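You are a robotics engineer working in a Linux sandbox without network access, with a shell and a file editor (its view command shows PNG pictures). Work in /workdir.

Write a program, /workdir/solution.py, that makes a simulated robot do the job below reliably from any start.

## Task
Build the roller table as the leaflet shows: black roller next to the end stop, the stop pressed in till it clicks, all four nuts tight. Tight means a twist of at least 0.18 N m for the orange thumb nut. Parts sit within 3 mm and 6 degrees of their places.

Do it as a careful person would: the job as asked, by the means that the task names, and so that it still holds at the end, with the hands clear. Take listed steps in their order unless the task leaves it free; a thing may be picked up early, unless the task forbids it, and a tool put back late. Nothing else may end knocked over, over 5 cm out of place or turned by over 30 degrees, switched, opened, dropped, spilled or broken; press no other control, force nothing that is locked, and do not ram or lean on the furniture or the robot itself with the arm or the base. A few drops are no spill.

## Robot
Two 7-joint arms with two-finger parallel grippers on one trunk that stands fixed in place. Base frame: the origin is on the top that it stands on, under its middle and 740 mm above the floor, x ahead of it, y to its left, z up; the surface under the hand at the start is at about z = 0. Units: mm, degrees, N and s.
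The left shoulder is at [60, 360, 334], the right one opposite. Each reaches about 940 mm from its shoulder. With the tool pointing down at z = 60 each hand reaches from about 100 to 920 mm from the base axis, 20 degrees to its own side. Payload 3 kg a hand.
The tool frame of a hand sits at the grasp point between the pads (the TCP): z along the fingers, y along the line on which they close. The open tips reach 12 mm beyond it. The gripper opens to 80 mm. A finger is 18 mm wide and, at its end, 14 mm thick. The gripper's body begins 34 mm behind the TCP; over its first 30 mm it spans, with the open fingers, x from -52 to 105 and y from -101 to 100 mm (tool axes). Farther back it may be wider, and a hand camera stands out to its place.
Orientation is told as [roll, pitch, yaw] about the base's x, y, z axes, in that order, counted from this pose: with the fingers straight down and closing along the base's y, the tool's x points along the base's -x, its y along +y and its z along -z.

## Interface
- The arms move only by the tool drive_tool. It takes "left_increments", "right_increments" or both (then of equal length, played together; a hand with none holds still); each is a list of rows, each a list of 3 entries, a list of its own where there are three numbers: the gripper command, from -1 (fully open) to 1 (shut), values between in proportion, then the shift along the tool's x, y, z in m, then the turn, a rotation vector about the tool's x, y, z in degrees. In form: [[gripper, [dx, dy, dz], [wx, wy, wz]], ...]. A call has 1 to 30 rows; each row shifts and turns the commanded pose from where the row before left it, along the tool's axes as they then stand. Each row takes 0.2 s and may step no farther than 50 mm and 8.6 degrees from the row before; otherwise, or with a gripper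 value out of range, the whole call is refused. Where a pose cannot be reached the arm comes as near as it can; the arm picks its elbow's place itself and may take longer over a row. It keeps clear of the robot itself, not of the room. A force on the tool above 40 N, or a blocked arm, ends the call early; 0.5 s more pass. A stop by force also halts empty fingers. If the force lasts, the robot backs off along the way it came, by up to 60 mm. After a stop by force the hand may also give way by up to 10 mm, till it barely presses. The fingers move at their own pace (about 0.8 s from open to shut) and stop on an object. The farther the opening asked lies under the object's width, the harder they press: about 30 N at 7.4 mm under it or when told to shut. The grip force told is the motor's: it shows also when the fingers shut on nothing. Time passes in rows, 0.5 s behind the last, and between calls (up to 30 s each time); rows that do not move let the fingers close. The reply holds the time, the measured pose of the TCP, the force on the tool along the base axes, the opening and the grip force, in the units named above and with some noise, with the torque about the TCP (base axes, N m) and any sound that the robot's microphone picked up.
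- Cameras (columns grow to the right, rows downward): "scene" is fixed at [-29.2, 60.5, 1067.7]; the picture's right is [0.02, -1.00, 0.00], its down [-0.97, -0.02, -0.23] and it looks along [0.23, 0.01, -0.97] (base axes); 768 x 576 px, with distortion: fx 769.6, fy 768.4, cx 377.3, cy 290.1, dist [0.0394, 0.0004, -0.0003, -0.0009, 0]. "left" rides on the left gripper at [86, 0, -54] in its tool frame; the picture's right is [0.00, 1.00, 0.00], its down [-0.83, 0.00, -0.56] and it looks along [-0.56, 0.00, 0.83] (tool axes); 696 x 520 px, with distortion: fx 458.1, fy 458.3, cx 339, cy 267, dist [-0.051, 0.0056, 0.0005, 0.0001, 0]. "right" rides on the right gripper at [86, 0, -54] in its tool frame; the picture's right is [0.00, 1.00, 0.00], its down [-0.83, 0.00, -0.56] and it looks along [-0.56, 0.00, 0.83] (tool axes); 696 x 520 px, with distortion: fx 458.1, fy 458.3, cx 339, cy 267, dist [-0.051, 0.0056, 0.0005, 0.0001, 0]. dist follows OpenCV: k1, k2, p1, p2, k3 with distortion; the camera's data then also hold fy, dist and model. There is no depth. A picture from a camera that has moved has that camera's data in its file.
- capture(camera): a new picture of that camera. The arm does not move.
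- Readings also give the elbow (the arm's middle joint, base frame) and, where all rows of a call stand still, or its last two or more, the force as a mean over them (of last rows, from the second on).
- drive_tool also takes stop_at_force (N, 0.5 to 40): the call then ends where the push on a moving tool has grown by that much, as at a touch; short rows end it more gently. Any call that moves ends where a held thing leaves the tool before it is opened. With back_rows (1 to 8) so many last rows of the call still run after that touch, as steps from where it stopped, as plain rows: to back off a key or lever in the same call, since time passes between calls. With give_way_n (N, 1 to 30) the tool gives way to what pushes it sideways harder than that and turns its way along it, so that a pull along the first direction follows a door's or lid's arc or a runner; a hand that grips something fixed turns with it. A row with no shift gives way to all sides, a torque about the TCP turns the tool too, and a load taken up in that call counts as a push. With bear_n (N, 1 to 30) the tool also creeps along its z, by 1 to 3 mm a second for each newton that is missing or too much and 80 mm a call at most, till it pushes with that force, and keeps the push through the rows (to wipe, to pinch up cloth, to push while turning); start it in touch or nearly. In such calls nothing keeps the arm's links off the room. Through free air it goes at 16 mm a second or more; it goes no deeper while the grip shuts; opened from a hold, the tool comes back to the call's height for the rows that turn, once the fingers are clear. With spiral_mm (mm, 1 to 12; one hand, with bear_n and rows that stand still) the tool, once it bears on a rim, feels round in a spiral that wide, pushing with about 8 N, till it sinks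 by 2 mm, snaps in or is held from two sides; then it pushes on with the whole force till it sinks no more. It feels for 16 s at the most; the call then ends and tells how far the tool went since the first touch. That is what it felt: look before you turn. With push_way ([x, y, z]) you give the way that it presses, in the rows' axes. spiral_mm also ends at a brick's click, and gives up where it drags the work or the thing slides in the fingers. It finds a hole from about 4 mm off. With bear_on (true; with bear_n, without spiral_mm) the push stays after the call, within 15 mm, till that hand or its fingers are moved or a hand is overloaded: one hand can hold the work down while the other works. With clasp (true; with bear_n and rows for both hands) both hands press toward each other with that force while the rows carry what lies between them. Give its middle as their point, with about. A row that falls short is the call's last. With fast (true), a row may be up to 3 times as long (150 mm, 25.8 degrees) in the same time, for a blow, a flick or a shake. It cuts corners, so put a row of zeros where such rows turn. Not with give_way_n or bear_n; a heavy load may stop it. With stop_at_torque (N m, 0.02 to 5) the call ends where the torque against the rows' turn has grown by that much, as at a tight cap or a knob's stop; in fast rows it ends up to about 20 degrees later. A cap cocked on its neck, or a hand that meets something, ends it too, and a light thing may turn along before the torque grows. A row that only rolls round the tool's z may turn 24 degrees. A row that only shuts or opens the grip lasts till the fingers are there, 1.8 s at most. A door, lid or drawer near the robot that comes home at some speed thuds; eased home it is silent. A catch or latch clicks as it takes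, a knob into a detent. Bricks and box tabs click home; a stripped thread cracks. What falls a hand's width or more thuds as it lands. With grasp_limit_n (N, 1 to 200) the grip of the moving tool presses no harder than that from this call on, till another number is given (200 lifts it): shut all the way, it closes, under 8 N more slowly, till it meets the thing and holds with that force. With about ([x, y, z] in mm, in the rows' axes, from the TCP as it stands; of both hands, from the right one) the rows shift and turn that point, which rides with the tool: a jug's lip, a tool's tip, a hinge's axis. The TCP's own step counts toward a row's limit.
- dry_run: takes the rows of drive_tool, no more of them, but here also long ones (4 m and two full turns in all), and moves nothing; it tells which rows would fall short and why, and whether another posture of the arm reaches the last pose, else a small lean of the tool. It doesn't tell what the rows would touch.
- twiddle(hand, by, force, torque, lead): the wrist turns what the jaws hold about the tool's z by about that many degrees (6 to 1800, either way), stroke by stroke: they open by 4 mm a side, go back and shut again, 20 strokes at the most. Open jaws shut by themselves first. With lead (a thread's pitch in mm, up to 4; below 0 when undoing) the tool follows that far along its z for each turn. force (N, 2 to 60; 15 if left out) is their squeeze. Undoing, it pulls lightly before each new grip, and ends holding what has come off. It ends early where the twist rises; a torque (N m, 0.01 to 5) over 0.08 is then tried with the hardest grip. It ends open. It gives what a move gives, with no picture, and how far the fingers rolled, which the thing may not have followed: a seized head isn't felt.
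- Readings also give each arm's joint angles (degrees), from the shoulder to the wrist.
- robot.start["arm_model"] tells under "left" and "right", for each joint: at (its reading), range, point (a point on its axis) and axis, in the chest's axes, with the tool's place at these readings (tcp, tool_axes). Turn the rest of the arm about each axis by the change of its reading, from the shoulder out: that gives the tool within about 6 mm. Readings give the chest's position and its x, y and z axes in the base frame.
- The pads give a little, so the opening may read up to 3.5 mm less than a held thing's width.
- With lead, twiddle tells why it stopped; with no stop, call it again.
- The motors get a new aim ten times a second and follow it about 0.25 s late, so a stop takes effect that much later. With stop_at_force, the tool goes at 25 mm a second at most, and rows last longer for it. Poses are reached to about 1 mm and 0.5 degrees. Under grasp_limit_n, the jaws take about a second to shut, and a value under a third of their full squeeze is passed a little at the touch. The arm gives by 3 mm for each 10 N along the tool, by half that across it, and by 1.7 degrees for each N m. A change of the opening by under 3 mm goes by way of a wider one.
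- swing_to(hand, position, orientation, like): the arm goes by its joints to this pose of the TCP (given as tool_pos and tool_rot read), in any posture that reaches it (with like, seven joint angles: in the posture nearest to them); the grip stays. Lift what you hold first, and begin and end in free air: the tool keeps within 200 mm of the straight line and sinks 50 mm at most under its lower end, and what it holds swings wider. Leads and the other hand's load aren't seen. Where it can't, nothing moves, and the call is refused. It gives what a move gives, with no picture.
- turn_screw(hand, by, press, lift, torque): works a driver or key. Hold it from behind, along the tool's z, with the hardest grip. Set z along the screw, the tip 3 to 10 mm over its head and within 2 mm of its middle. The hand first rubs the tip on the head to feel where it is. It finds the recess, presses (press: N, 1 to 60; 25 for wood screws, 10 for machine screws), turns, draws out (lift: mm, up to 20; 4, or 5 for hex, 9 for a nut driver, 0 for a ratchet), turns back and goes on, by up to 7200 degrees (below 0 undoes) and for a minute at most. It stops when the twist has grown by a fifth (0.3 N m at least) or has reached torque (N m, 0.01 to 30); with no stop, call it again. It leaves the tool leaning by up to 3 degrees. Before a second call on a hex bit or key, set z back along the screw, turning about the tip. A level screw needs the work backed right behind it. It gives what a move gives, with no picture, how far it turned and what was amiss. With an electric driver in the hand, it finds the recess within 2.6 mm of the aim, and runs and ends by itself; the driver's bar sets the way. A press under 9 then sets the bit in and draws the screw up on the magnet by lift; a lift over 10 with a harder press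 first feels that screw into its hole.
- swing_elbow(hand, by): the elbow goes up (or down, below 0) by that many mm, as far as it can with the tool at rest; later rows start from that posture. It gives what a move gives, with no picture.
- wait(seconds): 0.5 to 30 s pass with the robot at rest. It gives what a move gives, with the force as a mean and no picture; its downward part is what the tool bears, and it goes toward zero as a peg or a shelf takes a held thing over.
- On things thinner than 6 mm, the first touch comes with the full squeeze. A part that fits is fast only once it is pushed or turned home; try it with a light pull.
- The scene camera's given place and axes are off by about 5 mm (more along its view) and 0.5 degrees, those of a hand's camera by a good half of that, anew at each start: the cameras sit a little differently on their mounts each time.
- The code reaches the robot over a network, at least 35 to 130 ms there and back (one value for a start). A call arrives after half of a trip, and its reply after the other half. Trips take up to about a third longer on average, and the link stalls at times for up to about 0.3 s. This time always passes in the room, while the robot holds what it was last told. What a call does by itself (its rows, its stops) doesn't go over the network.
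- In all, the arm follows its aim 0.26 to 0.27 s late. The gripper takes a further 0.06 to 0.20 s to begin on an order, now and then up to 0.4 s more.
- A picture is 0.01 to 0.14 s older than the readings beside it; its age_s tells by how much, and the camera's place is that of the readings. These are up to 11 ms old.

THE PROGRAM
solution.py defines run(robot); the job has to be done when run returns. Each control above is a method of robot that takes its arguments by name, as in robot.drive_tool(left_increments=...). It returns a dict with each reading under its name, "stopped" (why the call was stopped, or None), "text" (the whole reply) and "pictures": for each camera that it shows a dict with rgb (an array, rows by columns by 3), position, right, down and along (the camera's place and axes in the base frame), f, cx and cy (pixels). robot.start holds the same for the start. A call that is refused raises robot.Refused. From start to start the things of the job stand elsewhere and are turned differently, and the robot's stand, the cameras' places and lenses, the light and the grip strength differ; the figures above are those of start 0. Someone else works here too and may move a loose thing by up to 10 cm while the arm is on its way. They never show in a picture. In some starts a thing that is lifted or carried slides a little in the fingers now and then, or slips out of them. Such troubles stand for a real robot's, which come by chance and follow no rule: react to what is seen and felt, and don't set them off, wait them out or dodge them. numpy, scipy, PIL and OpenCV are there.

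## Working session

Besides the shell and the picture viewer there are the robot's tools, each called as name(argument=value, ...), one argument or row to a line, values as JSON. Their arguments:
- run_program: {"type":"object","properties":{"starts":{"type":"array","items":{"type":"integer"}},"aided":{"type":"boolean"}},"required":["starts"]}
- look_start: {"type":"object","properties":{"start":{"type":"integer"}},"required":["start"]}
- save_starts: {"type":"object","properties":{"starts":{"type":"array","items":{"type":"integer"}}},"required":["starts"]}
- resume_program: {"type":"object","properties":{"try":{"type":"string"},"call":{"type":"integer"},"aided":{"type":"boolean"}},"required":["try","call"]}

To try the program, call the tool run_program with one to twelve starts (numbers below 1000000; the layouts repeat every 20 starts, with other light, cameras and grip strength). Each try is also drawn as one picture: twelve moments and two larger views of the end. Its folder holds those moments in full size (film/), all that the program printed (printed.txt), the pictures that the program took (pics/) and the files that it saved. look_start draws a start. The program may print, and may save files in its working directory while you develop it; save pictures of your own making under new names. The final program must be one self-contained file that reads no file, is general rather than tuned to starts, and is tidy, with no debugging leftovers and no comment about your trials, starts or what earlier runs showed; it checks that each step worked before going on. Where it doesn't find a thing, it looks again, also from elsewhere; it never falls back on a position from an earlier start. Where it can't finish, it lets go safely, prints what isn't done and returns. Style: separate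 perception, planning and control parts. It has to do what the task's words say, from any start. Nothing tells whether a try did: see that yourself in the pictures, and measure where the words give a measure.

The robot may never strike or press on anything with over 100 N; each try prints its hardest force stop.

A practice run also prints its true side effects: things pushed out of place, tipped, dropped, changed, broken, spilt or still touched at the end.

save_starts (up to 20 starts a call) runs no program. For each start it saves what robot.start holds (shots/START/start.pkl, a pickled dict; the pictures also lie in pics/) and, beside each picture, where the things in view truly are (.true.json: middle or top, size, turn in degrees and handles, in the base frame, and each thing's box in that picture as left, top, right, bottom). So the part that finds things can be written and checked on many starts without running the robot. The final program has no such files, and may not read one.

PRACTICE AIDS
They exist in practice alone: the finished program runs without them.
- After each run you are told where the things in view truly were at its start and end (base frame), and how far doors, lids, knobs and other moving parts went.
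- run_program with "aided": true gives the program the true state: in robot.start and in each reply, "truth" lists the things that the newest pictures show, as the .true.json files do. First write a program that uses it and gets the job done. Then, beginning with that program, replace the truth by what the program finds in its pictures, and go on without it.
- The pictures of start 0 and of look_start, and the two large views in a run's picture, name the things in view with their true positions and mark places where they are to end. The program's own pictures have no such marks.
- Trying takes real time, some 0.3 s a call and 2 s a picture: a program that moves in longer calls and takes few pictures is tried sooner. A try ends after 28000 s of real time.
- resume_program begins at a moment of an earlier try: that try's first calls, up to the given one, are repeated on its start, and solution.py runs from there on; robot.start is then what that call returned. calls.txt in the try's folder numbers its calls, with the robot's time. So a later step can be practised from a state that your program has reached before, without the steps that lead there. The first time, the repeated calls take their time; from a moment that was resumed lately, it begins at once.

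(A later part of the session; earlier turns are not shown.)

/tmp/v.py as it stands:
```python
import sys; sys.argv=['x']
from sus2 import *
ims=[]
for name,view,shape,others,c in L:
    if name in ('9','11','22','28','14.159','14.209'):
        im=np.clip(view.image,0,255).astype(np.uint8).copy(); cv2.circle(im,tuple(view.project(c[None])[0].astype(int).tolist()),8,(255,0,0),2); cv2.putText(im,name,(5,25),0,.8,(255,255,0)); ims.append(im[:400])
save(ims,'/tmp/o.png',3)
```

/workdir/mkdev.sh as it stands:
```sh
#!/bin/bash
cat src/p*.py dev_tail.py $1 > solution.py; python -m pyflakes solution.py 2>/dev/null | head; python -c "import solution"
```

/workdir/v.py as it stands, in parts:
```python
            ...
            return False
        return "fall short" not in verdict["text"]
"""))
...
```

```bash
cd /workdir; cat src/p4_plan.py
```

```text
# ======================================================================================
# Planning
# ======================================================================================

DOWN = np.diag([-1.0, 1.0, -1.0])       # the tool's axes with the fingers straight down
TABLE = np.eye(4)
FINGER_TIP = 12                         # beyond the tool's origin
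STANDOFF = 50                           # the hand looks at a part from this far before its grip
ALONG_PADS = (1, 0, 1, 0, 1, 0)         # the ways in which a part can lie off its planned place between the pads
FIRST_TURN = 100                        # takes a nut onto its thread
BODY_ROOM = 36                          # the robot keeps a hand this far from its own body
JOINT_MARGINS = [(8, -8)] * 3 + [(40, 0)] + [(8, -8)] * 3      # the elbow may fold up fully, but not stretch out
TILTS = (0, 10, -10, 15, 20, 25, 30, 35, 40)
ANY_TILT = (0, 12, -12, 24, -24, 32, -32, 40, -40, 50, 57)


@dataclass(eq=False)
class Hold:
    """One way of having a part between the fingers."""
    shape: Shape        # the part, in axes that have z up and the fingers close along y
    tips: float         # height of the lowest fingertip in these axes
    touch: float        # the pads bear on the part up to this far over the tips
    opening: float      # of the fingers on their way to the part
    slides: tuple = (0,)        # places along x where it may be held
    off_middle: float = 1 / 12  # what each mm of that costs
    tilts: tuple = ANY_TILT
    sags: tuple = (0,)          # turns about y from which it settles by itself when set down
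    cost: float = 0.0

    def tight(self):
        """The same hold for where there is hardly room for the fingers."""
        return replace(self, tips=self.tips + 1.5, touch=self.touch - 1.5, opening=self.shape.width + 4, cost=2.5)

    def grip(self, tilt, slide):
        """The tool's pose in the part's axes, with the pads' bearing patch at slide along the part."""
        rotation = turn(Y, tilt) @ DOWN
        pad = PAD @ rotation.T
        bearing = pad[pad[:, 2] <= pad[:, 2].min() + self.touch]
        return pose((-slide - bearing[:, 0].mean(), 0, self.tips - pad[:, 2].min()), rotation)


@dataclass
class Insertion:
    """How one kind of part is put in."""
    release: float      # opening that lets it go
    entry: float        # height over its seat at which the part can first meet the frame
    push: float         # force that ends its way down
    caught: tuple       # between these heights over its seat it has found its way in
    leans: tuple = (0,)         # turns about its length with which it may go in, the best first


def either_side(*distances):
    return 0, *(sign * distance for distance in distances for sign in (1, -1))


# The first hold of each part is the one that it is built in with; the others take it up from wherever it fell.
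HOLDS = {
    STOP: [Hold(STOP, 5, 20, 36, tilts=TILTS),
           Hold(STOP, 2, 20, 22, either_side(12)),
           Hold(STOP.turned(Y, 90, 12), -4, 25, 26, either_side(8, 16), 1 / 20),
           Hold(STOP.turned(X + Y + Z, 120, 46), -4.5, 10.5, 54, either_side(8, 16), 1 / 20),
           Hold(STOP.turned(X, 90, 50), -4.5, 10.5, 58, either_side(10))],
    RAIL: [Hold(RAIL, -3.5, 9.5, 40, (4, 40, 76), 1 / 50, TILTS),
           Hold(RAIL, -2.5, 8.5, 28, either_side(25, 50, 75), 1 / 25),
           Hold(RAIL.turned(X, 90, 12), -2, 11, 26, either_side(25, 50, 75), 1 / 25)],
    NUT: [Hold(NUT, -7.5, 12.5, 42, tilts=(0,)),
          Hold(NUT, -7.5, 12.5, 42, tilts=TILTS[1:]),
          *(Hold(NUT.turned(Y, angle, NUT.width), -4, 8, 33, either_side(3), 1 / 3, sags=either_side(12), cost=1)
            for angle in range(0, 181, 45))],
    **{roller: [Hold(roller, -4.5, 9, 42, (0, -10, -17, -22), tilts=TILTS),
                Hold(roller, -3.5, 7, 32, either_side(12, 24)),
                Hold(roller.turned(Z, 90, 66), 5.2, 6, 75, cost=1)] for roller in ROLLERS},
}
INSERTIONS = {
    STOP: Insertion(22, 14, 5, (-4, 5)),
    RAIL: Insertion(28, 21, 5, (-4, 6)),
    NUT: Insertion(33, 9, 3, (THREAD - 2.6, THREAD + 1.6)),
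    **dict.fromkeys(ROLLERS, Insertion(28, 21, 3, (-4, 6), (16, 14, 12, 8, 4, 0))),
}
# How a part can lie on its side, halfway to lying right, in the axes of the part that lies right.
ON_ITS_SIDE = {STOP: [pose(-sink * Z, turn(Z, yaw) @ turn(axis, 90))
                      for axis, sink in ((X, 19), (Y, 2)) for yaw in (0, 180)],
               RAIL: [pose(3 * Z, turn(X, 90))],
               NUT: [pose(2.8 * Z, turn(Z, yaw) @ turn(Y, 90)) for yaw in range(0, 360, 90)]}


def skin_of(low, high, step):
    """Points spread over the faces of a block."""
    axes = [np.linspace(a, b, int(np.ceil((b - a) / step)) + 1) for a, b in zip(low, high)]
    points = np.array(list(itertools.product(*axes)))
    return points[((points == low) | (points == high)).any(1)]


PALM = np.vstack([skin_of((-22, -101, -50), (22, 101, -34), 9), skin_of((-22, -101, -108), (22, 101, -50), 22),
                  skin_of((-53, -20, -82), (-22, 20, -45), 12), skin_of((22, -15, -98), (112, 15, -49), 14),
                  [turn(Z, angle) @ (47, 0, z) for angle in range(0, 360, 30) for z in range(-290, -107, 26)]])
FINGER = np.array([(x * np.interp(z, (-20, -4), (10.5, 9)), y * np.interp(z, (-22, -6), (26, 14.3)), z)
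                   for x, y in ((-1, 0), (1, 0), (-1, 1), (0, 1), (1, 1)) for z in (*range(12, -19, -3), -26, -34)])
FINGER_END = np.array([[(-9, 0, -34), (9, 14.3, FINGER_TIP)]])
STUDS = np.array(list(itertools.product((-STUD_X, STUD_X), (-STUD_Y, STUD_Y), range(STUD_TOP - 3, WALL_TOP, -4))))
PAD = np.array(list(itertools.product(np.linspace(-9, 9, 13), [0], np.linspace(-8, FINGER_TIP, 15))))


def finger_points(gap):
    finger = FINGER + gap / 2 * Y
    return np.vstack([finger, finger * (1, -1, 1)])


def backed(tool, distance):
    return tool @ pose(-distance * Z)


def lifted(tool, part):
    """The tool's pose with the part drawn straight up out of its cradle, pocket or socket."""
    return raised(tool, 20 if part.shape is STOP else 12)


def aimed(target, distance, pitch, yaw):
    """The tool's pose from which its camera looks at a point."""
    rotation = turn(Z, yaw) @ turn(Y, pitch) @ DOWN
    return pose(target - rotation @ apply(CAMERA_MOUNT, distance * Z), rotation)


def thinned(poses, count=12):
    return [poses[i] for i in np.unique(np.linspace(0, len(poses) - 1, count).astype(int))]


def screwed(tool, axis, angles):
    """The tool's poses after clockwise turns round an upright axis."""
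    return [pose(axis) @ spin(Z, -angle) @ pose(-axis) @ tool for angle in angles]


def between(a, b, step, angle=8.0):
    """Evenly spaced poses on the straight way from a to b, without a."""
    change = change_between(a, b)
    count = int(max(1, np.ceil(norm(change[:3]) / step), np.ceil(norm(change[3:]) / angle)))
    return [nudged(a, change * (i + 1) / count) for i in range(count)]


class Linkage:
    """The kinematics of one arm."""

    def __init__(self, start, side):
        model = start["arm_model"][side]
        chest = pose(start["chest position"], np.transpose(start["chest axes"]))
        self.readings, self.limits = np.array(model["at"]), np.array(model["range"]) + JOINT_MARGINS
        self.points, self.axes = apply(chest, model["point"]), unit(np.array(model["axis"]) @ chest[:3, :3].T)
        self.tool = chest @ pose(model["tcp"], np.transpose(model["tool_axes"]))
        self.shoulder = self.points[0]

    def chain(self, joints):
        """The tool's pose, and a point and the axis of each joint."""
        moved, points, axes = np.eye(4), [], []
        for point, axis, angle in zip(self.points, self.axes, joints - self.readings):
            points.append(apply(moved, point))
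            axes.append(moved[:3, :3] @ axis)
            rotation = turn(axis, angle)
            moved = moved @ pose(point - rotation @ point, rotation)
        return moved @ self.tool, np.array(points), np.array(axes)

    def solve(self, tool, near=None):
        """Joint angles for a pose, elbow up or else like the angles near; None if there are none."""
        free_roll, middle = near is None, self.limits[6].mean()
        if free_roll:
            away = tool[:3, 3] - self.shoulder
            near = np.array([np.degrees(np.arctan2(away[1], away[0])) * self.axes[0, 2], 0, 0, 135, 0, 45, 0])
            now, _, axes = self.chain(near)
            near[6] = yaw_of(inv(now) @ tool) * np.sign(axes[6] @ now[:3, 2])
        joints = np.array(near, float)
        for _ in range(20):
            now, points, axes = self.chain(joints)
            error = np.r_[(tool - now)[:3, 3] / 300, cv2.Rodrigues(tool[:3, :3] @ now[:3, :3].T)[0].ravel()]
            if norm(error) < 1e-3:
                if free_roll:
                    joints[6] = (joints[6] - middle + 180) % 360 - 180 + middle
                return joints
            slopes = np.vstack([np.cross(axes, now[:3, 3] - points).T / 300, axes.T]) * (np.arange(7) != 2)
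            step = slopes.T @ np.linalg.solve(slopes @ slopes.T + 1e-4 * np.eye(6), error)
            joints += np.degrees(step) * min(1, 0.5 / np.abs(step).max())
        return None

    def slack(self, joints):
        """How far the joints are from their limits."""
        if joints is None:
            return -np.inf
        return np.minimum(joints - self.limits[:, 0], self.limits[:, 1] - joints).min()

    def over(self, tool, height):
        """The pose raised to a height, and drawn outward if the arm cannot fold so far."""
        outward = unit((tool[:3, 3] - self.shoulder) * (1, 1, 0))
        for distance in range(0, 121, 15):
            above = pose(distance * outward) @ raised(tool, max(0, height - tool[2, 3]))
            joints = self.solve(above)
            if self.slack(joints) > (2 if height > tool[2, 3] else 0):
                return above, joints
        return None, None

    def arc(self, start, end):
        """The tool's poses while all joints turn evenly from one set of angles to another."""
        ends = self.chain(start)[0], self.chain(end)[0]
        count = int(1 + max(norm((ends[1] - ends[0])[:3, 3]) / 35, np.abs(end - start).max() / 7.5))
        return [self.chain(joints)[0] for joints in np.linspace(start, end, count + 1)[1:]]


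@dataclass
class Transfer:
    """One way of taking a part to where it is to go."""
    cost: float
    side: str
    part: Thing
    hold: Hold
    stance: np.ndarray  # the hold's axes in those of the part
    grip: np.ndarray    # the tool's pose in the hold's axes
    seat: np.ndarray    # where the hold's axes are to end, in those of what the part is put on

    @property
    def grasp(self):
        return self.part.place @ self.stance @ self.grip


def stances(part, hold):
    """The ways, with their costs, to lay a hold's axes on a part; the pads square a part that they meet askew."""
    shape, found = part.shape, []
    askews = either_side(12, 24, 36) if part.astray and not part.sided else [0]
    for like, askew in itertools.product(shape.likes, askews):
        stance = like @ hold.shape.lean @ spin(X, askew)
        _, roll, upright = (part.place @ stance)[2, :3]
        rolling = shape.round is not None and abs(stance[:3, 0] @ shape.round) > 0.99
        if upright > 0.75 and abs(roll) < 0.6 and (rolling or abs(askew) < 30):
            found.append((4 * abs(roll) + (0 if rolling else abs(askew) / 8), stance))
    return sorted(found, key=lambda entry: entry[0])[:24]


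def endings(hold, seats):
    """The poses, with their costs, in which a hold's axes can end on any of some seats."""
    return [(cost + abs(sag) / 6, seat @ like @ hold.shape.lean @ spin(Y, sag))
            for (cost, seat), like, sag in itertools.product(seats, hold.shape.likes, hold.sags)
            if abs((seat @ like @ hold.shape.lean)[2, 1]) < 0.3]


class Planner:
    """Chooses grips and ways that the arms can reach and that keep clear of the scene."""

    def __init__(self, scene, linkages):
        self.scene, self.linkages = scene, linkages

    def sides(self, part):
        """The arms that can get at a part without crossing far over to the other side."""
        return [side for side, linkage in self.linkages.items() if part.middle[1] * np.sign(linkage.shoulder[1]) > -120]

    def near(self, tool, without, reach):
        """The things and fixtures that may be within some reach of the tool."""
        return [thing for thing in (*self.scene.things(without), *self.scene.fixtures)
                if norm((thing.place - tool)[:2, 3]) < reach + thing.shape.radius]

    def room(self, tool, points, without=None):
        """How far these points of the hand stay from everything."""
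        points = apply(tool, points)
        reach = norm(points[:, :2] - tool[:2, 3], axis=1).max() + 30
        return gaps_from(points, self.near(tool, without, reach)).min()

    def crowding(self, tool):
        """By how much the hand comes nearer to the robot's own body than the robot allows."""
        return max(0, BODY_ROOM - clearance(apply(tool, PALM), self.scene.posts))

    def pinch(self, tool, gap, without):
        """By how much the fingers come too near to something, and how far they stay from the nearest thing.

        They may all but touch what a part lies on, and the rollers in their slots, which give way a little.
        """
        fingers = apply(tool, finger_points(gap))
        harmless = *self.scene.fixtures, *(part for part in self.scene.built if part.shape in ROLLERS)
        things = self.near(tool, without, 80)
        studs = apply(inv(tool) @ self.scene.frame.place, STUDS)
        studs[:, 1] = np.abs(studs[:, 1]) - gap / 2
        gaps = np.array([fingers[:, 2].min(), gaps_to(studs, FINGER_END).min() - 3,
                         *(clearance(fingers, [thing]) for thing in things)])
        return max(0, *([0.3, 2, *(0.3 if thing in harmless else 2 for thing in things)] - gaps)), gaps.min()

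    def strain(self, side, tool, gap, without=None, graze=False):
        """The cost of having the tool at a pose; infinite if the arm or the hand does not fit."""
        if tool[2, 2] > -0.35:
            return np.inf
        too_near, nearest = self.pinch(tool, gap, without)
        room = self.room(tool, PALM, without) if not too_near or graze and nearest > -1 else 0
        joints = self.linkages[side].solve(tool) if room > 3.5 else None
        slack = self.linkages[side].slack(joints)
        if slack < 1.5:
            return np.inf
        cramped = max(0, 7 - slack) + max(0, 12 - room) + self.crowding(tool)
        return 3 * too_near + cramped / 2 + max(0, 1 - abs(joints[5]) / 10)

    def cost_of(self, side, stages, part, graze=False):
        """The worst strain among some poses of the tool, each with its gap."""
        worst = 0.0
        for tool, gap in stages:
            worst = max(worst, self.strain(side, tool, gap, part, graze))
            if worst == np.inf:
                break
        return worst

    def grasps(self, part, holds, graze=False):
        """The ways to take up a part, roughly the easiest first, as (least cost, side, hold, grip, takes).

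        A take is a stance in which the hand fits, as (cost, stance, the tool's yaw).
        """
        ways = {hold: stances(part, hold) for hold in holds}
        grips = [(hold.cost + abs(tilt) / 12 + abs(slide) * hold.off_middle, hold, hold.grip(tilt, slide))
                 for hold in holds if ways[hold] for tilt, slide in itertools.product(hold.tilts, hold.slides)]
        for (least, hold, grip), side in itertools.product(sorted(grips, key=lambda entry: entry[0]), self.sides(part)):
            takes, shut = [], hold.shape.width
            for cost, stance in ways[hold]:
                tool = part.place @ stance @ grip
                stages = [(tool, hold.opening), (lifted(tool, part), shut), (backed(tool, STANDOFF), hold.opening)]
                cost += self.cost_of(side, stages + [(tool, shut)] * part.astray, part, graze)
                takes += [(cost, stance, yaw_of(tool))] if cost < np.inf else []
            if takes:
                yield least, side, hold, grip, takes

    def puts(self, side, part, hold, grip, base, seats):
        """The endings in which a hand can put a part on a base with a grip, as (cost, ending, the tool's yaw)."""
        for cost, ending in endings(hold, seats):
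            tool, shut = base @ ending @ grip, hold.shape.width - 1
            stages = [(tool, shut), (raised(tool, INSERTIONS[part.shape].entry + 9), shut)]
            if base is TABLE:
                stages += [(tool, hold.opening), (backed(raised(tool, 14), 28), hold.opening)]
            elif part.shape is NUT:
                stages += [(t, shut) for t in screwed(tool, (base @ ending)[:3, 3], range(20, FIRST_TURN + 1, 20))]
            elif part.shape is BLACK:       # a knock from the opening fingers would unlatch the end stop
                fingers = apply(tool, finger_points(INSERTIONS[BLACK].release))
                cost += 1.5 * max(0, 7.5 - clearance(fingers, self.scene.built))
            cost += self.cost_of(side, stages, part)
            if cost < np.inf:
                yield cost, ending, yaw_of(tool)

    def transfers(self, part, grasps, base, seats):
        """The ways to take a part by one of some grasps to one of some seats on a base, the best first."""
        found = []
        for least, side, hold, grip, takes in grasps:
            if sum(transfer.cost < least + 2 * part.astray for transfer in found) > 8:
                break
            for put_cost, ending, put_yaw in self.puts(side, part, hold, grip, base, seats):
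                options = [Transfer(least + put_cost + cost + abs(wrapped(put_yaw - yaw)) / 120,
                                    side, part, hold, stance, grip, ending) for cost, stance, yaw in takes
                           if not part.sided or (inv(seats[0][1]) @ ending @ inv(stance))[2, 2] > 0.5]
                found += sorted(options, key=lambda transfer: transfer.cost)[:1]
        return sorted(found, key=lambda transfer: transfer.cost)

    def to_seat(self, part, seat):
        """The ways to take a part that lies level straight to its seat in the frame."""
        leans = INSERTIONS[part.shape].leans
        seats = [((leans[0] - lean) / 10, seat @ spin(X, -lean)) for lean in leans]
        grasps = self.grasps(part, HOLDS[part.shape][:1]) if part.level else ()
        return self.transfers(part, grasps, self.scene.frame.place, seats)

    def relays(self, part, seat):
        """Batches of ways to set a part down: where it can go on to its seat, or else on its side in the clear."""
        shape, spots, good = part.shape, self.scene.free_spots(part), []
        holds = HOLDS[shape] + [hold.tight() for hold in HOLDS[shape][1:]] if part.astray else HOLDS[shape][:2]
        grasps = list(self.grasps(part, holds, part.astray))
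        with self.scene.lacking(part):
            for spot in spots if grasps else ():
                onward = self.to_seat(Thing(shape, spot), seat)[:1] if len(good) < 4 or shape is STOP else []
                good += [(transfer.cost + norm(spot[:3, 3] - part.middle) / 100, spot) for transfer in onward]
        good.sort(key=lambda entry: entry[0])
        for entry in good:
            yield self.transfers(part, grasps, TABLE, [entry])
        for (_, spot), lying in itertools.product(good * part.astray, ON_ITS_SIDE.get(shape, ())):
            transfers = self.transfers(part, grasps, TABLE, [(0, spot @ lying)])
            if transfers and (shape is RAIL or self.can_right(part, spot @ lying, good)):
                yield transfers

    def can_right(self, part, place, spots):
        """Tells whether a part, if it lay at another place, could be set down right in one of some spots."""
        moved = replace(part, place=place)
        with self.scene.lacking(part):
            return any(self.transfers(moved, [grasp], TABLE, [spot])
                       for grasp in self.grasps(moved, HOLDS[part.shape]) for spot in spots)

    def turning_grips(self, axis):
        """Upright grips on a seated nut as (span of a stroke, side, the tool's pose at its start)."""
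        tools, found = screwed(at(*axis) @ HOLDS[NUT][0].grip(0, 0), axis, range(0, 360, 6)), []
        clear = [self.room(tool, PALM) > 8 and not self.crowding(tool) for tool in tools]
        for side, linkage in self.linkages.items():
            free = [good and linkage.slack(linkage.solve(tool)) > 2 for good, tool in zip(clear, tools)]
            for first in (i for i in range(len(tools)) if free[i] and not free[i - 1]):
                whole = 6 * ((free[first:] + free).index(False) - 1)
                found += [(whole / parts, side, tools[first] @ spin(Z, k * whole / parts / 2))
                          for parts in (1, 2, 4) for k in range(2 * parts - 1)]
        return [grip for grip in found if grip[0] >= 20]

    def route(self, side, start, goal, points, without=None):
        """Poses that lead the hand from start to goal over everything; None if there is no way."""
        linkage = self.linkages[side]
        ends = [(tool[:3, 3], self.room(tool, points, without)) for tool in (start, goal)]

        def passable(tool, widening):
            needed = min(16, *(room + widening * norm(tool[:3, 3] - end) for end, room in ends))
            return self.room(tool, points, without) > needed - 1.5

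        lowest = min(start[2, 3], goal[2, 3])
        for height in lowest + np.array([0, 25, 50, 75, 100, 130, 170, 220, 280]):
            (first, first_joints), (last, last_joints) = linkage.over(start, height), linkage.over(goal, height)
            if first is None or last is None:
                continue
            up, down = between(start, first, 25), between(last, goal, 25)
            across = [*linkage.arc(first_joints, last_joints)[:-1], last]
            if (all(passable(tool, 0.15) for tool in (first, *across))
                    and all(passable(tool, 0) and linkage.slack(linkage.solve(tool)) > 0 for tool in up + down)):
                return up + across + down
        return None

    def viewpoints(self, side, sights):
        """The tool's poses for sights (target, distance, pitch, yaw), drawn back where the hand needs room."""
        poses = []
        for target, distance, pitch, yaw in sights:
            options = (aimed(target, distance + more, pitch + steeper, yaw)
                       for more, steeper in itertools.product((0, 40, 80, 130), (0, 10, 20)))
            poses += itertools.islice((tool for tool in options if self.strain(side, tool, 80) < 1
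                                       and self.room(tool, np.vstack([PALM, finger_points(80)])) > 25), 1)
        return poses

    def frame_views(self, side):
        """Poses that show the frame from different sides, to calibrate a camera by."""
        return self.viewpoints(side, [(apply(self.scene.frame.place, (along, 0, WALL_TOP)), *rest) for along, *rest in
                                      ((-90, 200, 34, 0), (-30, 180, 15, -45), (40, 180, 15, 45), (110, 200, 34, 0))])

    def part_views(self, side, point):
        """Poses that show a point from straight above and from three sides."""
        return self.viewpoints(side, [(point, 220, pitch, yaw) for pitch, yaw in ((34, 0), (5, -70), (5, 0), (5, 70))])
```

```bash
cd /workdir; grep -h " dry " runs/0[23]*/log.txt | cut -d' ' -f2- | cut -c1-200 | sort | uniq -c | sort -rn | head -20
```

```text
    545 dry every row is in reach
     25 dry right hand would fall short: row 14, 15, 16, 17, 18, 19, 20, 21, 22, 23, 24 (row 14: the arm would meet the robot's body; short by 0.0 mm and 16.0 degrees; no clear posture reaches the last pose f
     20 dry right hand would fall short: row 23, 24 (row 23: the arm would meet the robot's body; short by 0.0 mm and 15.0 degrees; no clear posture reaches the last pose from here; it does with the tool turn
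     20 dry right hand would fall short: row 17, 18, 19, 20, 21, 22, 23, 24 (row 17: the arm would meet the robot's body; short by 0.0 mm and 8.0 degrees; no clear posture reaches the last pose from here; it 
     20 dry right hand would fall short: row 17, 18, 19, 20, 21, 22, 23, 24 (row 17: the arm would meet the robot's body; short by 0.0 mm and 4.0 degrees; no clear posture reaches the last pose from here; it 
     20 dry right hand would fall short: row 15, 16, 17, 18, 19, 20, 21, 22, 23, 24 (row 15: the arm would meet the robot's body; short by 0.0 mm and 8.0 degrees; another posture of the arm reaches the last p
     20 dry right hand would fall short: row 15, 16, 17, 18, 19, 20, 21, 22, 23, 24 (row 15: the arm would meet the robot's body; short by 0.0 mm and 16.0 degrees; another posture of the arm reaches the last 
     20 dry right hand would fall short: row 14, 15, 16, 17, 18, 19, 20, 21, 22, 23, 24 (row 14: the arm would meet the robot's body; short by 0.0 mm and 8.0 degrees; no clear posture reaches the last pose fr
     15 dry right hand would fall short: row 23, 24 (row 23: the arm would meet the robot's body; short by 0.0 mm and 12.0 degrees; no clear posture reaches the last pose from here; it does with the tool turn
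     15 dry right hand would fall short: row 23, 24 (row 23: the arm would meet the robot's body; short by 0.0 mm and 11.0 degrees; no clear posture reaches the last pose from here; it does with the tool turn
     10 dry right hand would fall short: row 15, 16, 17, 18, 19, 20, 21, 22, 23, 24 (row 15: the arm would meet the robot's body; short by 0.0 mm and 9.0 degrees; another posture of the arm reaches the last p
     10 dry right hand would fall short: row 14, 15, 16, 17, 18, 19, 20, 21, 22, 23, 24 (row 14: the arm would meet the robot's body; short by 0.0 mm and 9.0 degrees; no clear posture reaches the last pose fr
      5 dry right hand would fall short: row 23, 24 (row 23: the arm would meet the robot's body; short by 0.0 mm and 16.0 degrees; no clear posture reaches the last pose from here; it does with the tool turn
      5 dry right hand would fall short: row 23, 24 (row 23: the arm would meet the other arm; short by 0.0 mm and 15.0 degrees; no clear posture reaches the last pose from here; it does with the tool turned 
      5 dry right hand would fall short: row 17, 18, 19, 20, 21, 22, 23, 24 (row 17: the arm would meet the robot's body; short by 0.0 mm and 9.0 degrees; no clear posture reaches the last pose from here; it 
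      5 dry right hand would fall short: row 17, 18, 19, 20, 21, 22, 23, 24 (row 17: the arm would meet the robot's body; short by 0.0 mm and 5.0 degrees; no clear posture reaches the last pose from here; it 
      5 dry right hand would fall short: row 14, 15, 16, 17, 18, 19, 20, 21, 22, 23, 24 (row 14: the arm would meet the robot's body; short by 0.0 mm and 3.0 degrees; another posture of the arm reaches the la
      5 dry right hand would fall short: row 13, 14, 15, 16, 17, 18, 19, 20 (row 13: the arm would meet the robot's body; short by 0.0 mm and 8.0 degrees; no clear posture reaches the last pose from here; it 
      5 dry right hand would fall short: row 12, 13, 14, 15, 16, 17, 18, 19 (row 12: the arm would meet the robot's body; short by 0.0 mm and 5.0 degrees; no clear posture reaches the last pose from here; it 
      5 dry right hand would fall short: row 11, 15, 16, 17, 18, 19, 20, 21, 22, 23, 24 (row 11: the arm would meet the other arm; short by 4.0 mm and 1.0 degrees; another posture of the arm reaches the last 
```

```bash
cd /workdir; grep -n "dry_run" src*/*.py | cut -c1-220; echo; for d in runs/0[123]*; do a=$(grep -c " dry every" $d/log.txt 2>/dev/null); b=$(grep " dry " $d/log.txt 2>/dev/null| grep -vc "dry every"); [ "$b" != "0" ] && [ -n "$b" ] && echo $d $a $b; done; grep -h " dry " runs/02[3-9]*/log.txt runs/03*/log.txt | grep -v "dry every" | cut -c1-260 | head -20
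```

```text
src/p5_control.py:120:            return f"{self.side} hand would fall short" not in self.link.robot.dry_run(**{f"{self.side}_increments": rows})
src_014/p5_control.py:108:            return f"{self.side} hand would fall short" not in self.link.robot.dry_run(**{f"{self.side}_increments": rows})
src_020/p5_control.py:118:            return f"{self.side} hand would fall short" not in self.link.robot.dry_run(**{f"{self.side}_increments": rows})
src_021/p5_control.py:118:            return f"{self.side} hand would fall short" not in self.link.robot.dry_run(**{f"{self.side}_increments": rows})
src_023/p5_control.py:120:            return f"{self.side} hand would fall short" not in self.link.robot.dry_run(**{f"{self.side}_increments": rows})
src_026/p5_control.py:120:            return f"{self.side} hand would fall short" not in self.link.robot.dry_run(**{f"{self.side}_increments": rows})

runs/014_start2 15 1
runs/014_start3 7 1
runs/014_start4 15 2
runs/024_start22 21 120
runs/024_start23 20 121
#463 dry right hand would fall short: row 14, 15, 16, 17, 18, 19, 20, 21, 22, 23, 24 (row 14: the arm would meet the robot's body; short by 0.0 mm and 9.0 degrees; no clear posture reaches the last pose from h
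#464 dry right hand would fall short: row 14, 15, 16, 17, 18, 19, 20, 21, 22, 23, 24 (row 14: the arm would meet the robot's body; short by 0.0 mm and 9.0 degrees; no clear posture reaches the last pose from h
#465 dry right hand would fall short: row 14, 15, 16, 17, 18, 19, 20, 21, 22, 23, 24 (row 14: the arm would meet the robot's body; short by 0.0 mm and 9.0 degrees; no clear posture reaches the last pose from h
#466 dry right hand would fall short: row 14, 15, 16, 17, 18, 19, 20, 21, 22, 23, 24 (row 14: the arm would meet the robot's body; short by 0.0 mm and 9.0 degrees; no clear posture reaches the last pose from h
#467 dry right hand would fall short: row 14, 15, 16, 17, 18, 19, 20, 21, 22, 23, 24 (row 14: the arm would meet the robot's body; short by 0.0 mm and 9.0 degrees; no clear posture reaches the last pose from h
#468 dry right hand would fall short: row 15, 16, 17, 18, 19, 20, 21, 22, 23, 24 (row 15: the arm would meet the robot's body; short by 0.0 mm and 9.0 degrees; another posture of the arm reaches the last pose)
#469 dry right hand would fall short: row 23, 24 (row 23: the arm would meet the robot's body; short by 0.0 mm and 12.0 degrees; no clear posture reaches the last pose from here; it does with the tool turned b
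#470 dry right hand would fall short: row 12, 13, 14, 15, 16, 17, 18, 19 (row 12: the arm would meet the robot's body; short by 0.0 mm and 5.0 degrees; no clear posture reaches the last pose from here; it does
#471 dry right hand would fall short: row 15, 16, 17, 18, 19, 20, 21, 22, 23, 24 (row 15: the arm would meet the robot's body; short by 0.0 mm and 9.0 degrees; another posture of the arm reaches the last pose)
#472 dry right hand would fall short: row 23, 24 (row 23: the arm would meet the robot's body; short by 0.0 mm and 12.0 degrees; no clear posture reaches the last pose from here; it does with the tool turned b
#473 dry right hand would fall short: row 12, 13, 14, 15, 16, 17, 18, 19 (row 12: the arm would meet the robot's body; short by 0.0 mm and 5.0 degrees; no clear posture reaches the last pose from here; it does
#474 dry right hand would fall short: row 15, 16, 17, 18, 19, 20, 21, 22, 23, 24 (row 15: the arm would meet the robot's body; short by 0.0 mm and 9.0 degrees; another posture of the arm reaches the last pose)
#475 dry right hand would fall short: row 23, 24 (row 23: the arm would meet the robot's body; short by 0.0 mm and 12.0 degrees; no clear posture reaches the last pose from here; it does with the tool turned b
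#476 dry right hand would fall short: row 12, 13, 14, 15, 16, 17, 18, 19 (row 12: the arm would meet the robot's body; short by 0.0 mm and 5.0 degrees; no clear posture reaches the last pose from here; it does
#477 dry right hand would fall short: row 15, 16, 17, 18, 19, 20, 21, 22, 23, 24 (row 15: the arm would meet the robot's body; short by 0.0 mm and 9.0 degrees; another posture of the arm reaches the last pose)
#478 dry right hand would fall short: row 23, 24 (row 23: the arm would meet the robot's body; short by 0.0 mm and 12.0 degrees; no clear posture reaches the last pose from here; it does with the tool turned b
#479 dry right hand would fall short: row 12, 13, 14, 15, 16, 17, 18, 19 (row 12: the arm would meet the robot's body; short by 0.0 mm and 5.0 degrees; no clear posture reaches the last pose from here; it does
#480 dry right hand would fall short: row 15, 16, 17, 18, 19, 20, 21, 22, 23, 24 (row 15: the arm would meet the robot's body; short by 0.0 mm and 9.0 degrees; another posture of the arm reaches the last pose)
#481 dry right hand would fall short: row 23, 24 (row 23: the arm would meet the robot's body; short by 0.0 mm and 12.0 degrees; no clear posture reaches the last pose from here; it does with the tool turned b
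#482 dry right hand would fall short: row 12, 13, 14, 15, 16, 17, 18, 19 (row 12: the arm would meet the robot's body; short by 0.0 mm and 5.0 degrees; no clear posture reaches the last pose from here; it does
```

```bash
cd /workdir; sed -i 's|return "fall short" not in verdict\["text"\]|return f"{self.side} hand would fall short" not in verdict["text"]|' v.py; python v.py; ./mkdev.sh; awk 'length>120' src/*.py; grep -n "wood" src/*.py; rm -rf src_032; cp -r src src_032
```

```text
(no output)
```

```bash
cd /workdir; cat src/p3_see.py | head -330
```

```text
# ======================================================================================
# Perception
# ======================================================================================

CAMERA_TILT = 34.2
CAMERA_MOUNT = pose((86, 0, -54), turn(Y, -CAMERA_TILT) @ turn(Z, 90))

# Each paint under white light: hue, leeway of the hue, least and greatest saturation.  Hue and
# saturation are the angle and length of (log red/green, log blue/green).
PAINTS = {
    "green": (-108, 24, 0.35, 9),
    "pink": (14, 25, 0.45, 9),
    "purple": (65, 25, 0.27, 9),
    "orange": (-56, 22, 0.58, 9),
    "silver": (0, 180, 0, 0.24),
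    "black": (0, 180, 0, 0.5),
}
BRIGHT, DARK = 130, 58      # every picture is scaled to the first; black paint stays under the second


@dataclass(eq=False)
class Thing:
    shape: Shape
    place: np.ndarray
    astray: bool = False    # it has fallen or was moved, and may lie in any way
    sided: bool = False     # it must end with its own z up, though it looks the same either way

    @property
    def middle(self):
        return self.place[:3, 3]

    @property
    def level(self):
        return bool(self.place[2, 2] > np.cos(np.radians(4)))

    @property
    def points(self):
        return apply(self.place, np.vstack([self.shape.edges[::3, 0], self.shape.skin[:, 0]]))


@dataclass(eq=False)
class Seat:
    """A part's place in the frame, and how far the work on it has come."""
    shape: Shape
    place: np.ndarray       # in the frame's axes
    part: Thing = None
    fast: bool = False      # lying home, clicked in or tight
    mishaps: int = 0
    hand: tuple = None      # the side, and the tool's pose in the frame's axes, that put the part in


@dataclass
class Fit:
    place: np.ndarray
    support: float      # share of the edge points that should show and do
    count: int          # edge points that should show
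    score: float        # how closely and how clearly they show
    firmness: np.ndarray    # turns a change of the pose into the misfit that it would cause


class Camera:
    """What is known of one hand camera: how it sits on the tool, and what grey looks like to it."""

    def __init__(self):
        self.mount = CAMERA_MOUNT
        self.grey = None


class View:
    """One picture with the pose of the tool that took it."""

    def __init__(self, picture, camera, tool, gap):
        self.camera, self.tool = camera, tool
        self.focal = np.array([picture["f"], picture.get("fy", picture["f"])])
        self.centre = np.array([picture["cx"], picture["cy"]])
        self.lens = np.array(picture.get("dist", np.zeros(5)), float)
        image = cv2.GaussianBlur(np.asarray(picture["rgb"], np.float32), (0, 0), 0.7)
        if camera.grey is None:
            camera.grey = np.median(image[::4, ::4].reshape(-1, 3), axis=0)
        image /= np.float32(camera.grey)
        self.image = image * np.float32(BRIGHT / np.percentile(image[::4, ::4].mean(2), 70))
        self.size = np.array(image.shape[1::-1])
        self.fingers = np.array([np.sort([np.array(low) * (1, s, 1), np.array(high) * (1, s, 1)], axis=0)
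                                 for s in (-1, 1) for low, high in (
                                     ((-10, gap / 2, -14), (10, gap / 2 + 15, 12.5)),
                                     ((-12, gap / 2 + 7, -60), (12, gap / 2 + 32, -3)))])

    @property
    def place(self):
        return self.tool @ self.camera.mount

    def project(self, points):
        seen = apply(inv(self.place), points)
        x, y = (seen[:, :2] / np.maximum(seen[:, 2:], 1)).T
        k1, k2, p1, p2, k3 = self.lens
        r = np.minimum(x * x + y * y, 2)
        gain = 1 + r * (k1 + r * (k2 + r * k3))
        bent = np.c_[x * gain + 2 * p1 * x * y + p2 * (r + 2 * x * x),
                     y * gain + 2 * p2 * x * y + p1 * (r + 2 * y * y)]
        return bent * self.focal + self.centre

    def ground(self, pixels, height):
        """Where the sights through these pixels meet the level plane at that height."""
        flat = (np.array(pixels, float).reshape(-1, 1, 2) - self.centre) / self.focal
        flat = cv2.undistortPoints(flat, np.eye(3), self.lens).reshape(-1, 2)
        ways = np.c_[flat, np.ones(len(flat))] @ self.place[:3, :3].T
        eye = self.place[:3, 3]
        return eye + ways * ((height - eye[2]) / np.minimum(ways[:, 2:], -0.05))

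    def shows(self, points, others=(), grow=1.0):
        """Tells for each point whether it is in the picture and not behind a finger or a thing."""
        pixels, eye = self.project(points), self.place[:3, 3]
        shown = (pixels > 5).all(1) & (pixels < self.size - 6).all(1)
        shown &= (points - eye) @ self.place[:3, 2] > 20
        shown &= ~sights_blocked(self.camera.mount[:3, 3], apply(inv(self.tool), points), self.fingers, 1.0)
        for thing in others:
            back = inv(thing.place)
            shown[shown] &= ~thing.shape.hides(apply(back, eye), apply(back, points[shown]), grow)
        return shown

    def colours(self, pixels):
        pixels = np.float32(pixels)
        return cv2.remap(self.image, pixels[..., 0], pixels[..., 1], cv2.INTER_CUBIC,
                         borderMode=cv2.BORDER_REPLICATE)


def has_paint(colours, paint, vivid=1.0):
    red, green, blue = np.moveaxis(np.log(np.maximum(colours, 0) + 3), -1, 0)
    hue, leeway, least, most = PAINTS[paint]
    chroma = (red - green + 1j * (blue - green)) * np.exp(-1j * np.radians(hue))
    good = (np.abs(np.angle(chroma, deg=True)) <= leeway) & (least * vivid <= abs(chroma)) & (abs(chroma) < most)
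    if paint == "black":
        return good & (colours.mean(-1) < DARK)
    return good & (colours.max(-1) > (DARK if paint == "silver" else 20))


def paint_share(thing, view, others=(), vivid=1.0):
    """The share of the thing's visible skin that has its paint; None if too little shows."""
    points = apply(thing.place, thing.shape.skin[:, 0])
    normals = thing.shape.skin[:, 1] @ thing.place[:3, :3].T
    shown = ((unit(view.place[:3, 3] - points) * normals).sum(1) > 0.4) & view.shows(points, others)
    if shown.sum() < 3:
        return None
    return has_paint(view.colours(view.project(points[shown])[None]), thing.shape.paint, vivid).mean()


class EdgeScan:
    """The picture's edges across the outline that a thing would have at a guessed pose."""

    def __init__(self, shape, place, view, others, spread, extra):
        points, tangents = shape.outline(apply(inv(place), view.place[:3, 3]))
        shown = view.shows(apply(place, points), others)
        points, tangents = points[shown], tangents[shown]
        pixels = view.project(apply(place, points))
        along = view.project(apply(place, points + 0.1 * tangents)) - pixels
        long_enough = norm(along, axis=1) > 0.02
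        self.points, self.pixels, along = points[long_enough], pixels[long_enough], unit(along[long_enough])
        self.view, self.place, self.across = view, place, np.c_[-along[:, 1], along[:, 0]]
        self.slopes = np.stack([self.moved(nudged(place, 0.01 * d)) / 0.01 for d in np.eye(6)], axis=1)
        reach = min(60, np.ceil((np.abs(self.slopes) @ spread).max(initial=0) + extra))
        self.offsets = np.arange(-reach - 1, reach + 1.1, 0.5)
        self.peaks = self.fine = np.zeros((0, len(self.offsets)))
        if len(self.points):
            line = self.pixels[:, None] + self.offsets[:, None] * self.across[:, None]
            profile = sum(view.colours(line + k * along[:, None]) for k in (-2, 0, 2)) / 3
            steep = norm(np.gradient(profile, axis=1), axis=2) * 2
            steep *= np.sqrt(120 / (np.abs(profile).mean(2) + 20))
            before, after = np.roll(steep, 1, axis=1), np.roll(steep, -1, axis=1)
            peak = (steep >= before) & (steep > after)
            peak[:, :2] = peak[:, -2:] = False
            self.peaks = np.where(peak, steep ** 2 / (steep ** 2 + 5.0 ** 2), 0)
            self.fine = self.offsets + 0.25 * (before - after) / np.minimum(before - 2 * steep + after, -1e-6)
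            self.steep = np.where(peak, steep, 0)

    def moved(self, place):
        """How far each outline point moves across its edge if the thing is at that pose."""
        return ((self.view.project(apply(place, self.points)) - self.pixels) * self.across).sum(1)

    def votes(self, changes, blur):
        """How much edge lies under the outline after each of these changes of pose."""
        if not len(self.points):
            return np.zeros(len(changes))
        steps = np.arange(-int(2 * blur), int(2 * blur) + 1)
        near = ndimage.grey_dilation(self.peaks, structure=-(steps[None] / (2.0 * blur)) ** 2)
        near = np.maximum(near, 0)
        near[:, [0, -1]] = 0
        column = np.rint(2 * (changes @ self.slopes.T - self.offsets[0])).astype(int)
        return near[np.arange(len(near)), np.clip(column, 0, near.shape[1] - 1)].sum(1)

    def matches(self, width):
        """Offset and weight of the edge that best belongs to each outline point."""
        if not len(self.points):
            return np.zeros(0), np.zeros(0)
        rows = np.arange(len(self.points))
        best = (np.sqrt(self.steep) * np.exp(-0.5 * (self.offsets / width) ** 2)).argmax(1)
        offsets = self.fine[rows, best]
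        return offsets, self.peaks[rows, best] / (1 + (offsets / (0.5 * width)) ** 2)


def coarse_fit(shape, guess, views, spread, others=(), least=8):
    """The pose on a grid round the guess whose outline meets the most edges, and their share."""
    scans = [EdgeScan(shape, guess, view, others, spread, 3) for view in views]
    slopes = np.vstack([scan.slopes for scan in scans])
    if len(slopes) < least:
        return guess, 0.0
    travel = np.percentile(np.abs(slopes), 85, axis=0) * spread
    blur = 1.5
    while np.prod(2 * np.rint(travel / blur) + 1) > 3000:
        blur *= 1.2
    grids = [np.linspace(-s, s, 2 * int(n) + 1) if n else [0] for s, n in zip(spread, np.rint(travel / blur))]
    changes = np.array(list(itertools.product(*grids)))
    share = sum(scan.votes(changes, blur) for scan in scans) / len(slopes)
    best = np.argmax(share - 0.02 * ((changes / np.maximum(spread, 1e-6)) ** 2).sum(1))
    return nudged(guess, changes[best]), share[best]


def fit(shape, guess, views, spread, others=()):
    """Lays the shape's outline on the pictures' edges.

    spread tells how far the thing may be from the guess, along and about its own axes.
    """
    spread = np.array(spread, float)
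    place, _ = coarse_fit(shape, guess, views, spread, others)
    trust = np.diag(0.6 / np.maximum(spread, 1e-4))
    for width in (2.5, 1.8, 1.3, 1.3):
        scans = [EdgeScan(shape, place, view, others, 0 * spread, 2 * width) for view in views]
        offsets, weights = np.hstack([scan.matches(width) for scan in scans])
        root = np.sqrt(weights)
        rows = np.vstack([np.vstack([scan.slopes for scan in scans]) * root[:, None], trust])
        wanted = np.r_[offsets * root, trust @ change_between(place, guess)]
        place = nudged(place, np.linalg.lstsq(rows, wanted, rcond=None)[0])
    count = max(len(weights), 1)
    return Fit(place, np.sum(weights > 0.25) / count, count, weights.sum() / count, np.linalg.cholesky(rows.T @ rows).T)


def best_fit(shape, guesses, views, spread, others=(), least=20):
    """The best fit from several guesses, of which at least so many edge points must show."""
    spread = np.array(spread, float)
    rough = sorted((coarse_fit(shape, guess, views, spread, others, least) for guess in guesses),
                   key=lambda result: -result[1])
    return max((fit(shape, place, views, spread / 2, others) for place, _ in rough[:3]),
               key=lambda result: result.score * (result.count >= least))


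def calibrate(camera, views, frame):
    """Works out how the camera sits on the tool from several views of the frame.

    Returns the frame's pose, or None if the views do not agree on it.
    """
    for spread in ((8, 8, 6, 0.6, 0.6, 1.5), (1.5, 1.5, 1.5, 0.3, 0.3, 0.4)):
        fits = [(view, fit(FRAME, frame, [view], spread)) for view in views]
        seen = [(view.tool, inv(view.place) @ f.place, f.firmness) for view, f in fits if f.support > 0.55]
        if len(seen) < 3:
            return None

        def unpack(values):
            return nudged(CAMERA_MOUNT, values[:6]), at(values[6], values[7], 0, values[8])

        def misfit(values):
            mount, place = unpack(values)
            return np.concatenate([firmness @ change_between(tool @ mount @ relative, place)
                                   for tool, relative, firmness in seen] + [values[:6] / (8, 8, 8, 1, 1, 1)])

        camera.mount, frame = unpack(least_squares(misfit, np.r_[np.zeros(6), frame[:2, 3], yaw_of(frame)]).x)
    return frame if fit(FRAME, frame, views, (0.3, 0.3, 0, 0, 0, 0.1)).support > 0.6 else None


def blobs(view, paint, height, least, most, others=()):
    """Patches of a paint, with an area between least and most and on no known thing, as points on a level plane."""
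    pixel_area = ((view.place[2, 3] - height) / view.focal[0]) ** 2
    known, patches = [thing for thing in others if thing.shape.paint == paint or thing.shape is LEAFLET], []
    for vivid in (1.0, 1.5):
        mask = has_paint(view.image, paint, vivid)
        if known and mask.any():
            mask[mask] = view.shows(view.ground(np.argwhere(mask)[:, ::-1], 0), known, 2.0)
        mask = cv2.morphologyEx(np.uint8(mask), cv2.MORPH_OPEN, np.ones((3, 3)))
        count, labels, stats, _ = cv2.connectedComponentsWithStats(mask)
        patches += [view.ground(np.argwhere(labels == label)[::3, ::-1], height) for label in range(1, count)
                    if least < stats[label, cv2.CC_STAT_AREA] * pixel_area < most]
    return patches


def box_round(points):
    """The pose, x along its length, and the length of the smallest level rectangle round some points."""
    centre, sides, yaw = cv2.minAreaRect(np.float32(points[:, :2]))
    return at(*centre, points[0, 2], yaw + 90 * (sides[0] < sides[1])), max(sides)


def ground_edges(view, height, yaw, cell=2.0):
    """Edge strength across and along the direction yaw, on a grid over a level plane."""
    middle = view.ground([view.centre], height)[0]
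    half = 0.85 * norm(view.place[:3, 3] - middle)
    steps = np.arange(-half, half, cell)
    grid = apply(at(*middle, yaw), np.stack(np.meshgrid(steps, steps, [0]), axis=-1)[:, :, 0])
    pixels = view.project(grid.reshape(-1, 3)).reshape(*grid.shape[:2], 2)
    flat = view.colours(pixels) * (pixels > 0).all(2, keepdims=True) * (pixels < view.size).all(2, keepdims=True)
    inside = ndimage.minimum_filter(flat.sum(2) > 0, 3)
    across, along = (norm(slope, axis=2) * inside for slope in np.gradient(flat, axis=(0, 1)))
    return grid, [np.maximum(a - b, 0) / (a + 6) for a, b in ((across, along), (along, across))]


def strongest(scores, grid, yaw, apart):
    """The local peaks of a score over a ground grid, as (score, pose)."""
    peaks = np.argwhere((scores == ndimage.maximum_filter(scores, apart)) & (scores > 0.2))
    return [(scores[i, j], at(*grid[i, j, :2], 0, yaw)) for i, j in peaks]


def distinct(seeds, apart, most):
    """The best-scoring poses that lie well apart."""
    kept = []
    for _, place in sorted(seeds, key=lambda seed: -seed[0]):
        if len(kept) < most and all(norm(place[:3, 3] - other[:3, 3]) > apart for other in kept):
            kept.append(place)
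    return kept


def roller_seeds(view, height):
    """Places where two edges run side by side, a roller's width apart, between two ends."""
    seeds = []
    for yaw in range(0, 180, 9):
        grid, (across, along) = ground_edges(view, height, yaw)
        sides = ndimage.uniform_filter1d(ndimage.maximum_filter1d(across, 3, axis=0), 29, axis=1)
        ends = ndimage.uniform_filter1d(ndimage.maximum_filter1d(along, 3, axis=1), 11, axis=0)
        sides = np.minimum(np.roll(sides, 7, axis=0), np.roll(sides, -7, axis=0))
        ends = np.minimum(np.roll(ends, 17, axis=1), np.roll(ends, -17, axis=1))
        seeds += strongest(np.sqrt(np.maximum(sides * ends, 0)), grid, yaw, 9)
    return distinct(seeds, 14, 40)
```

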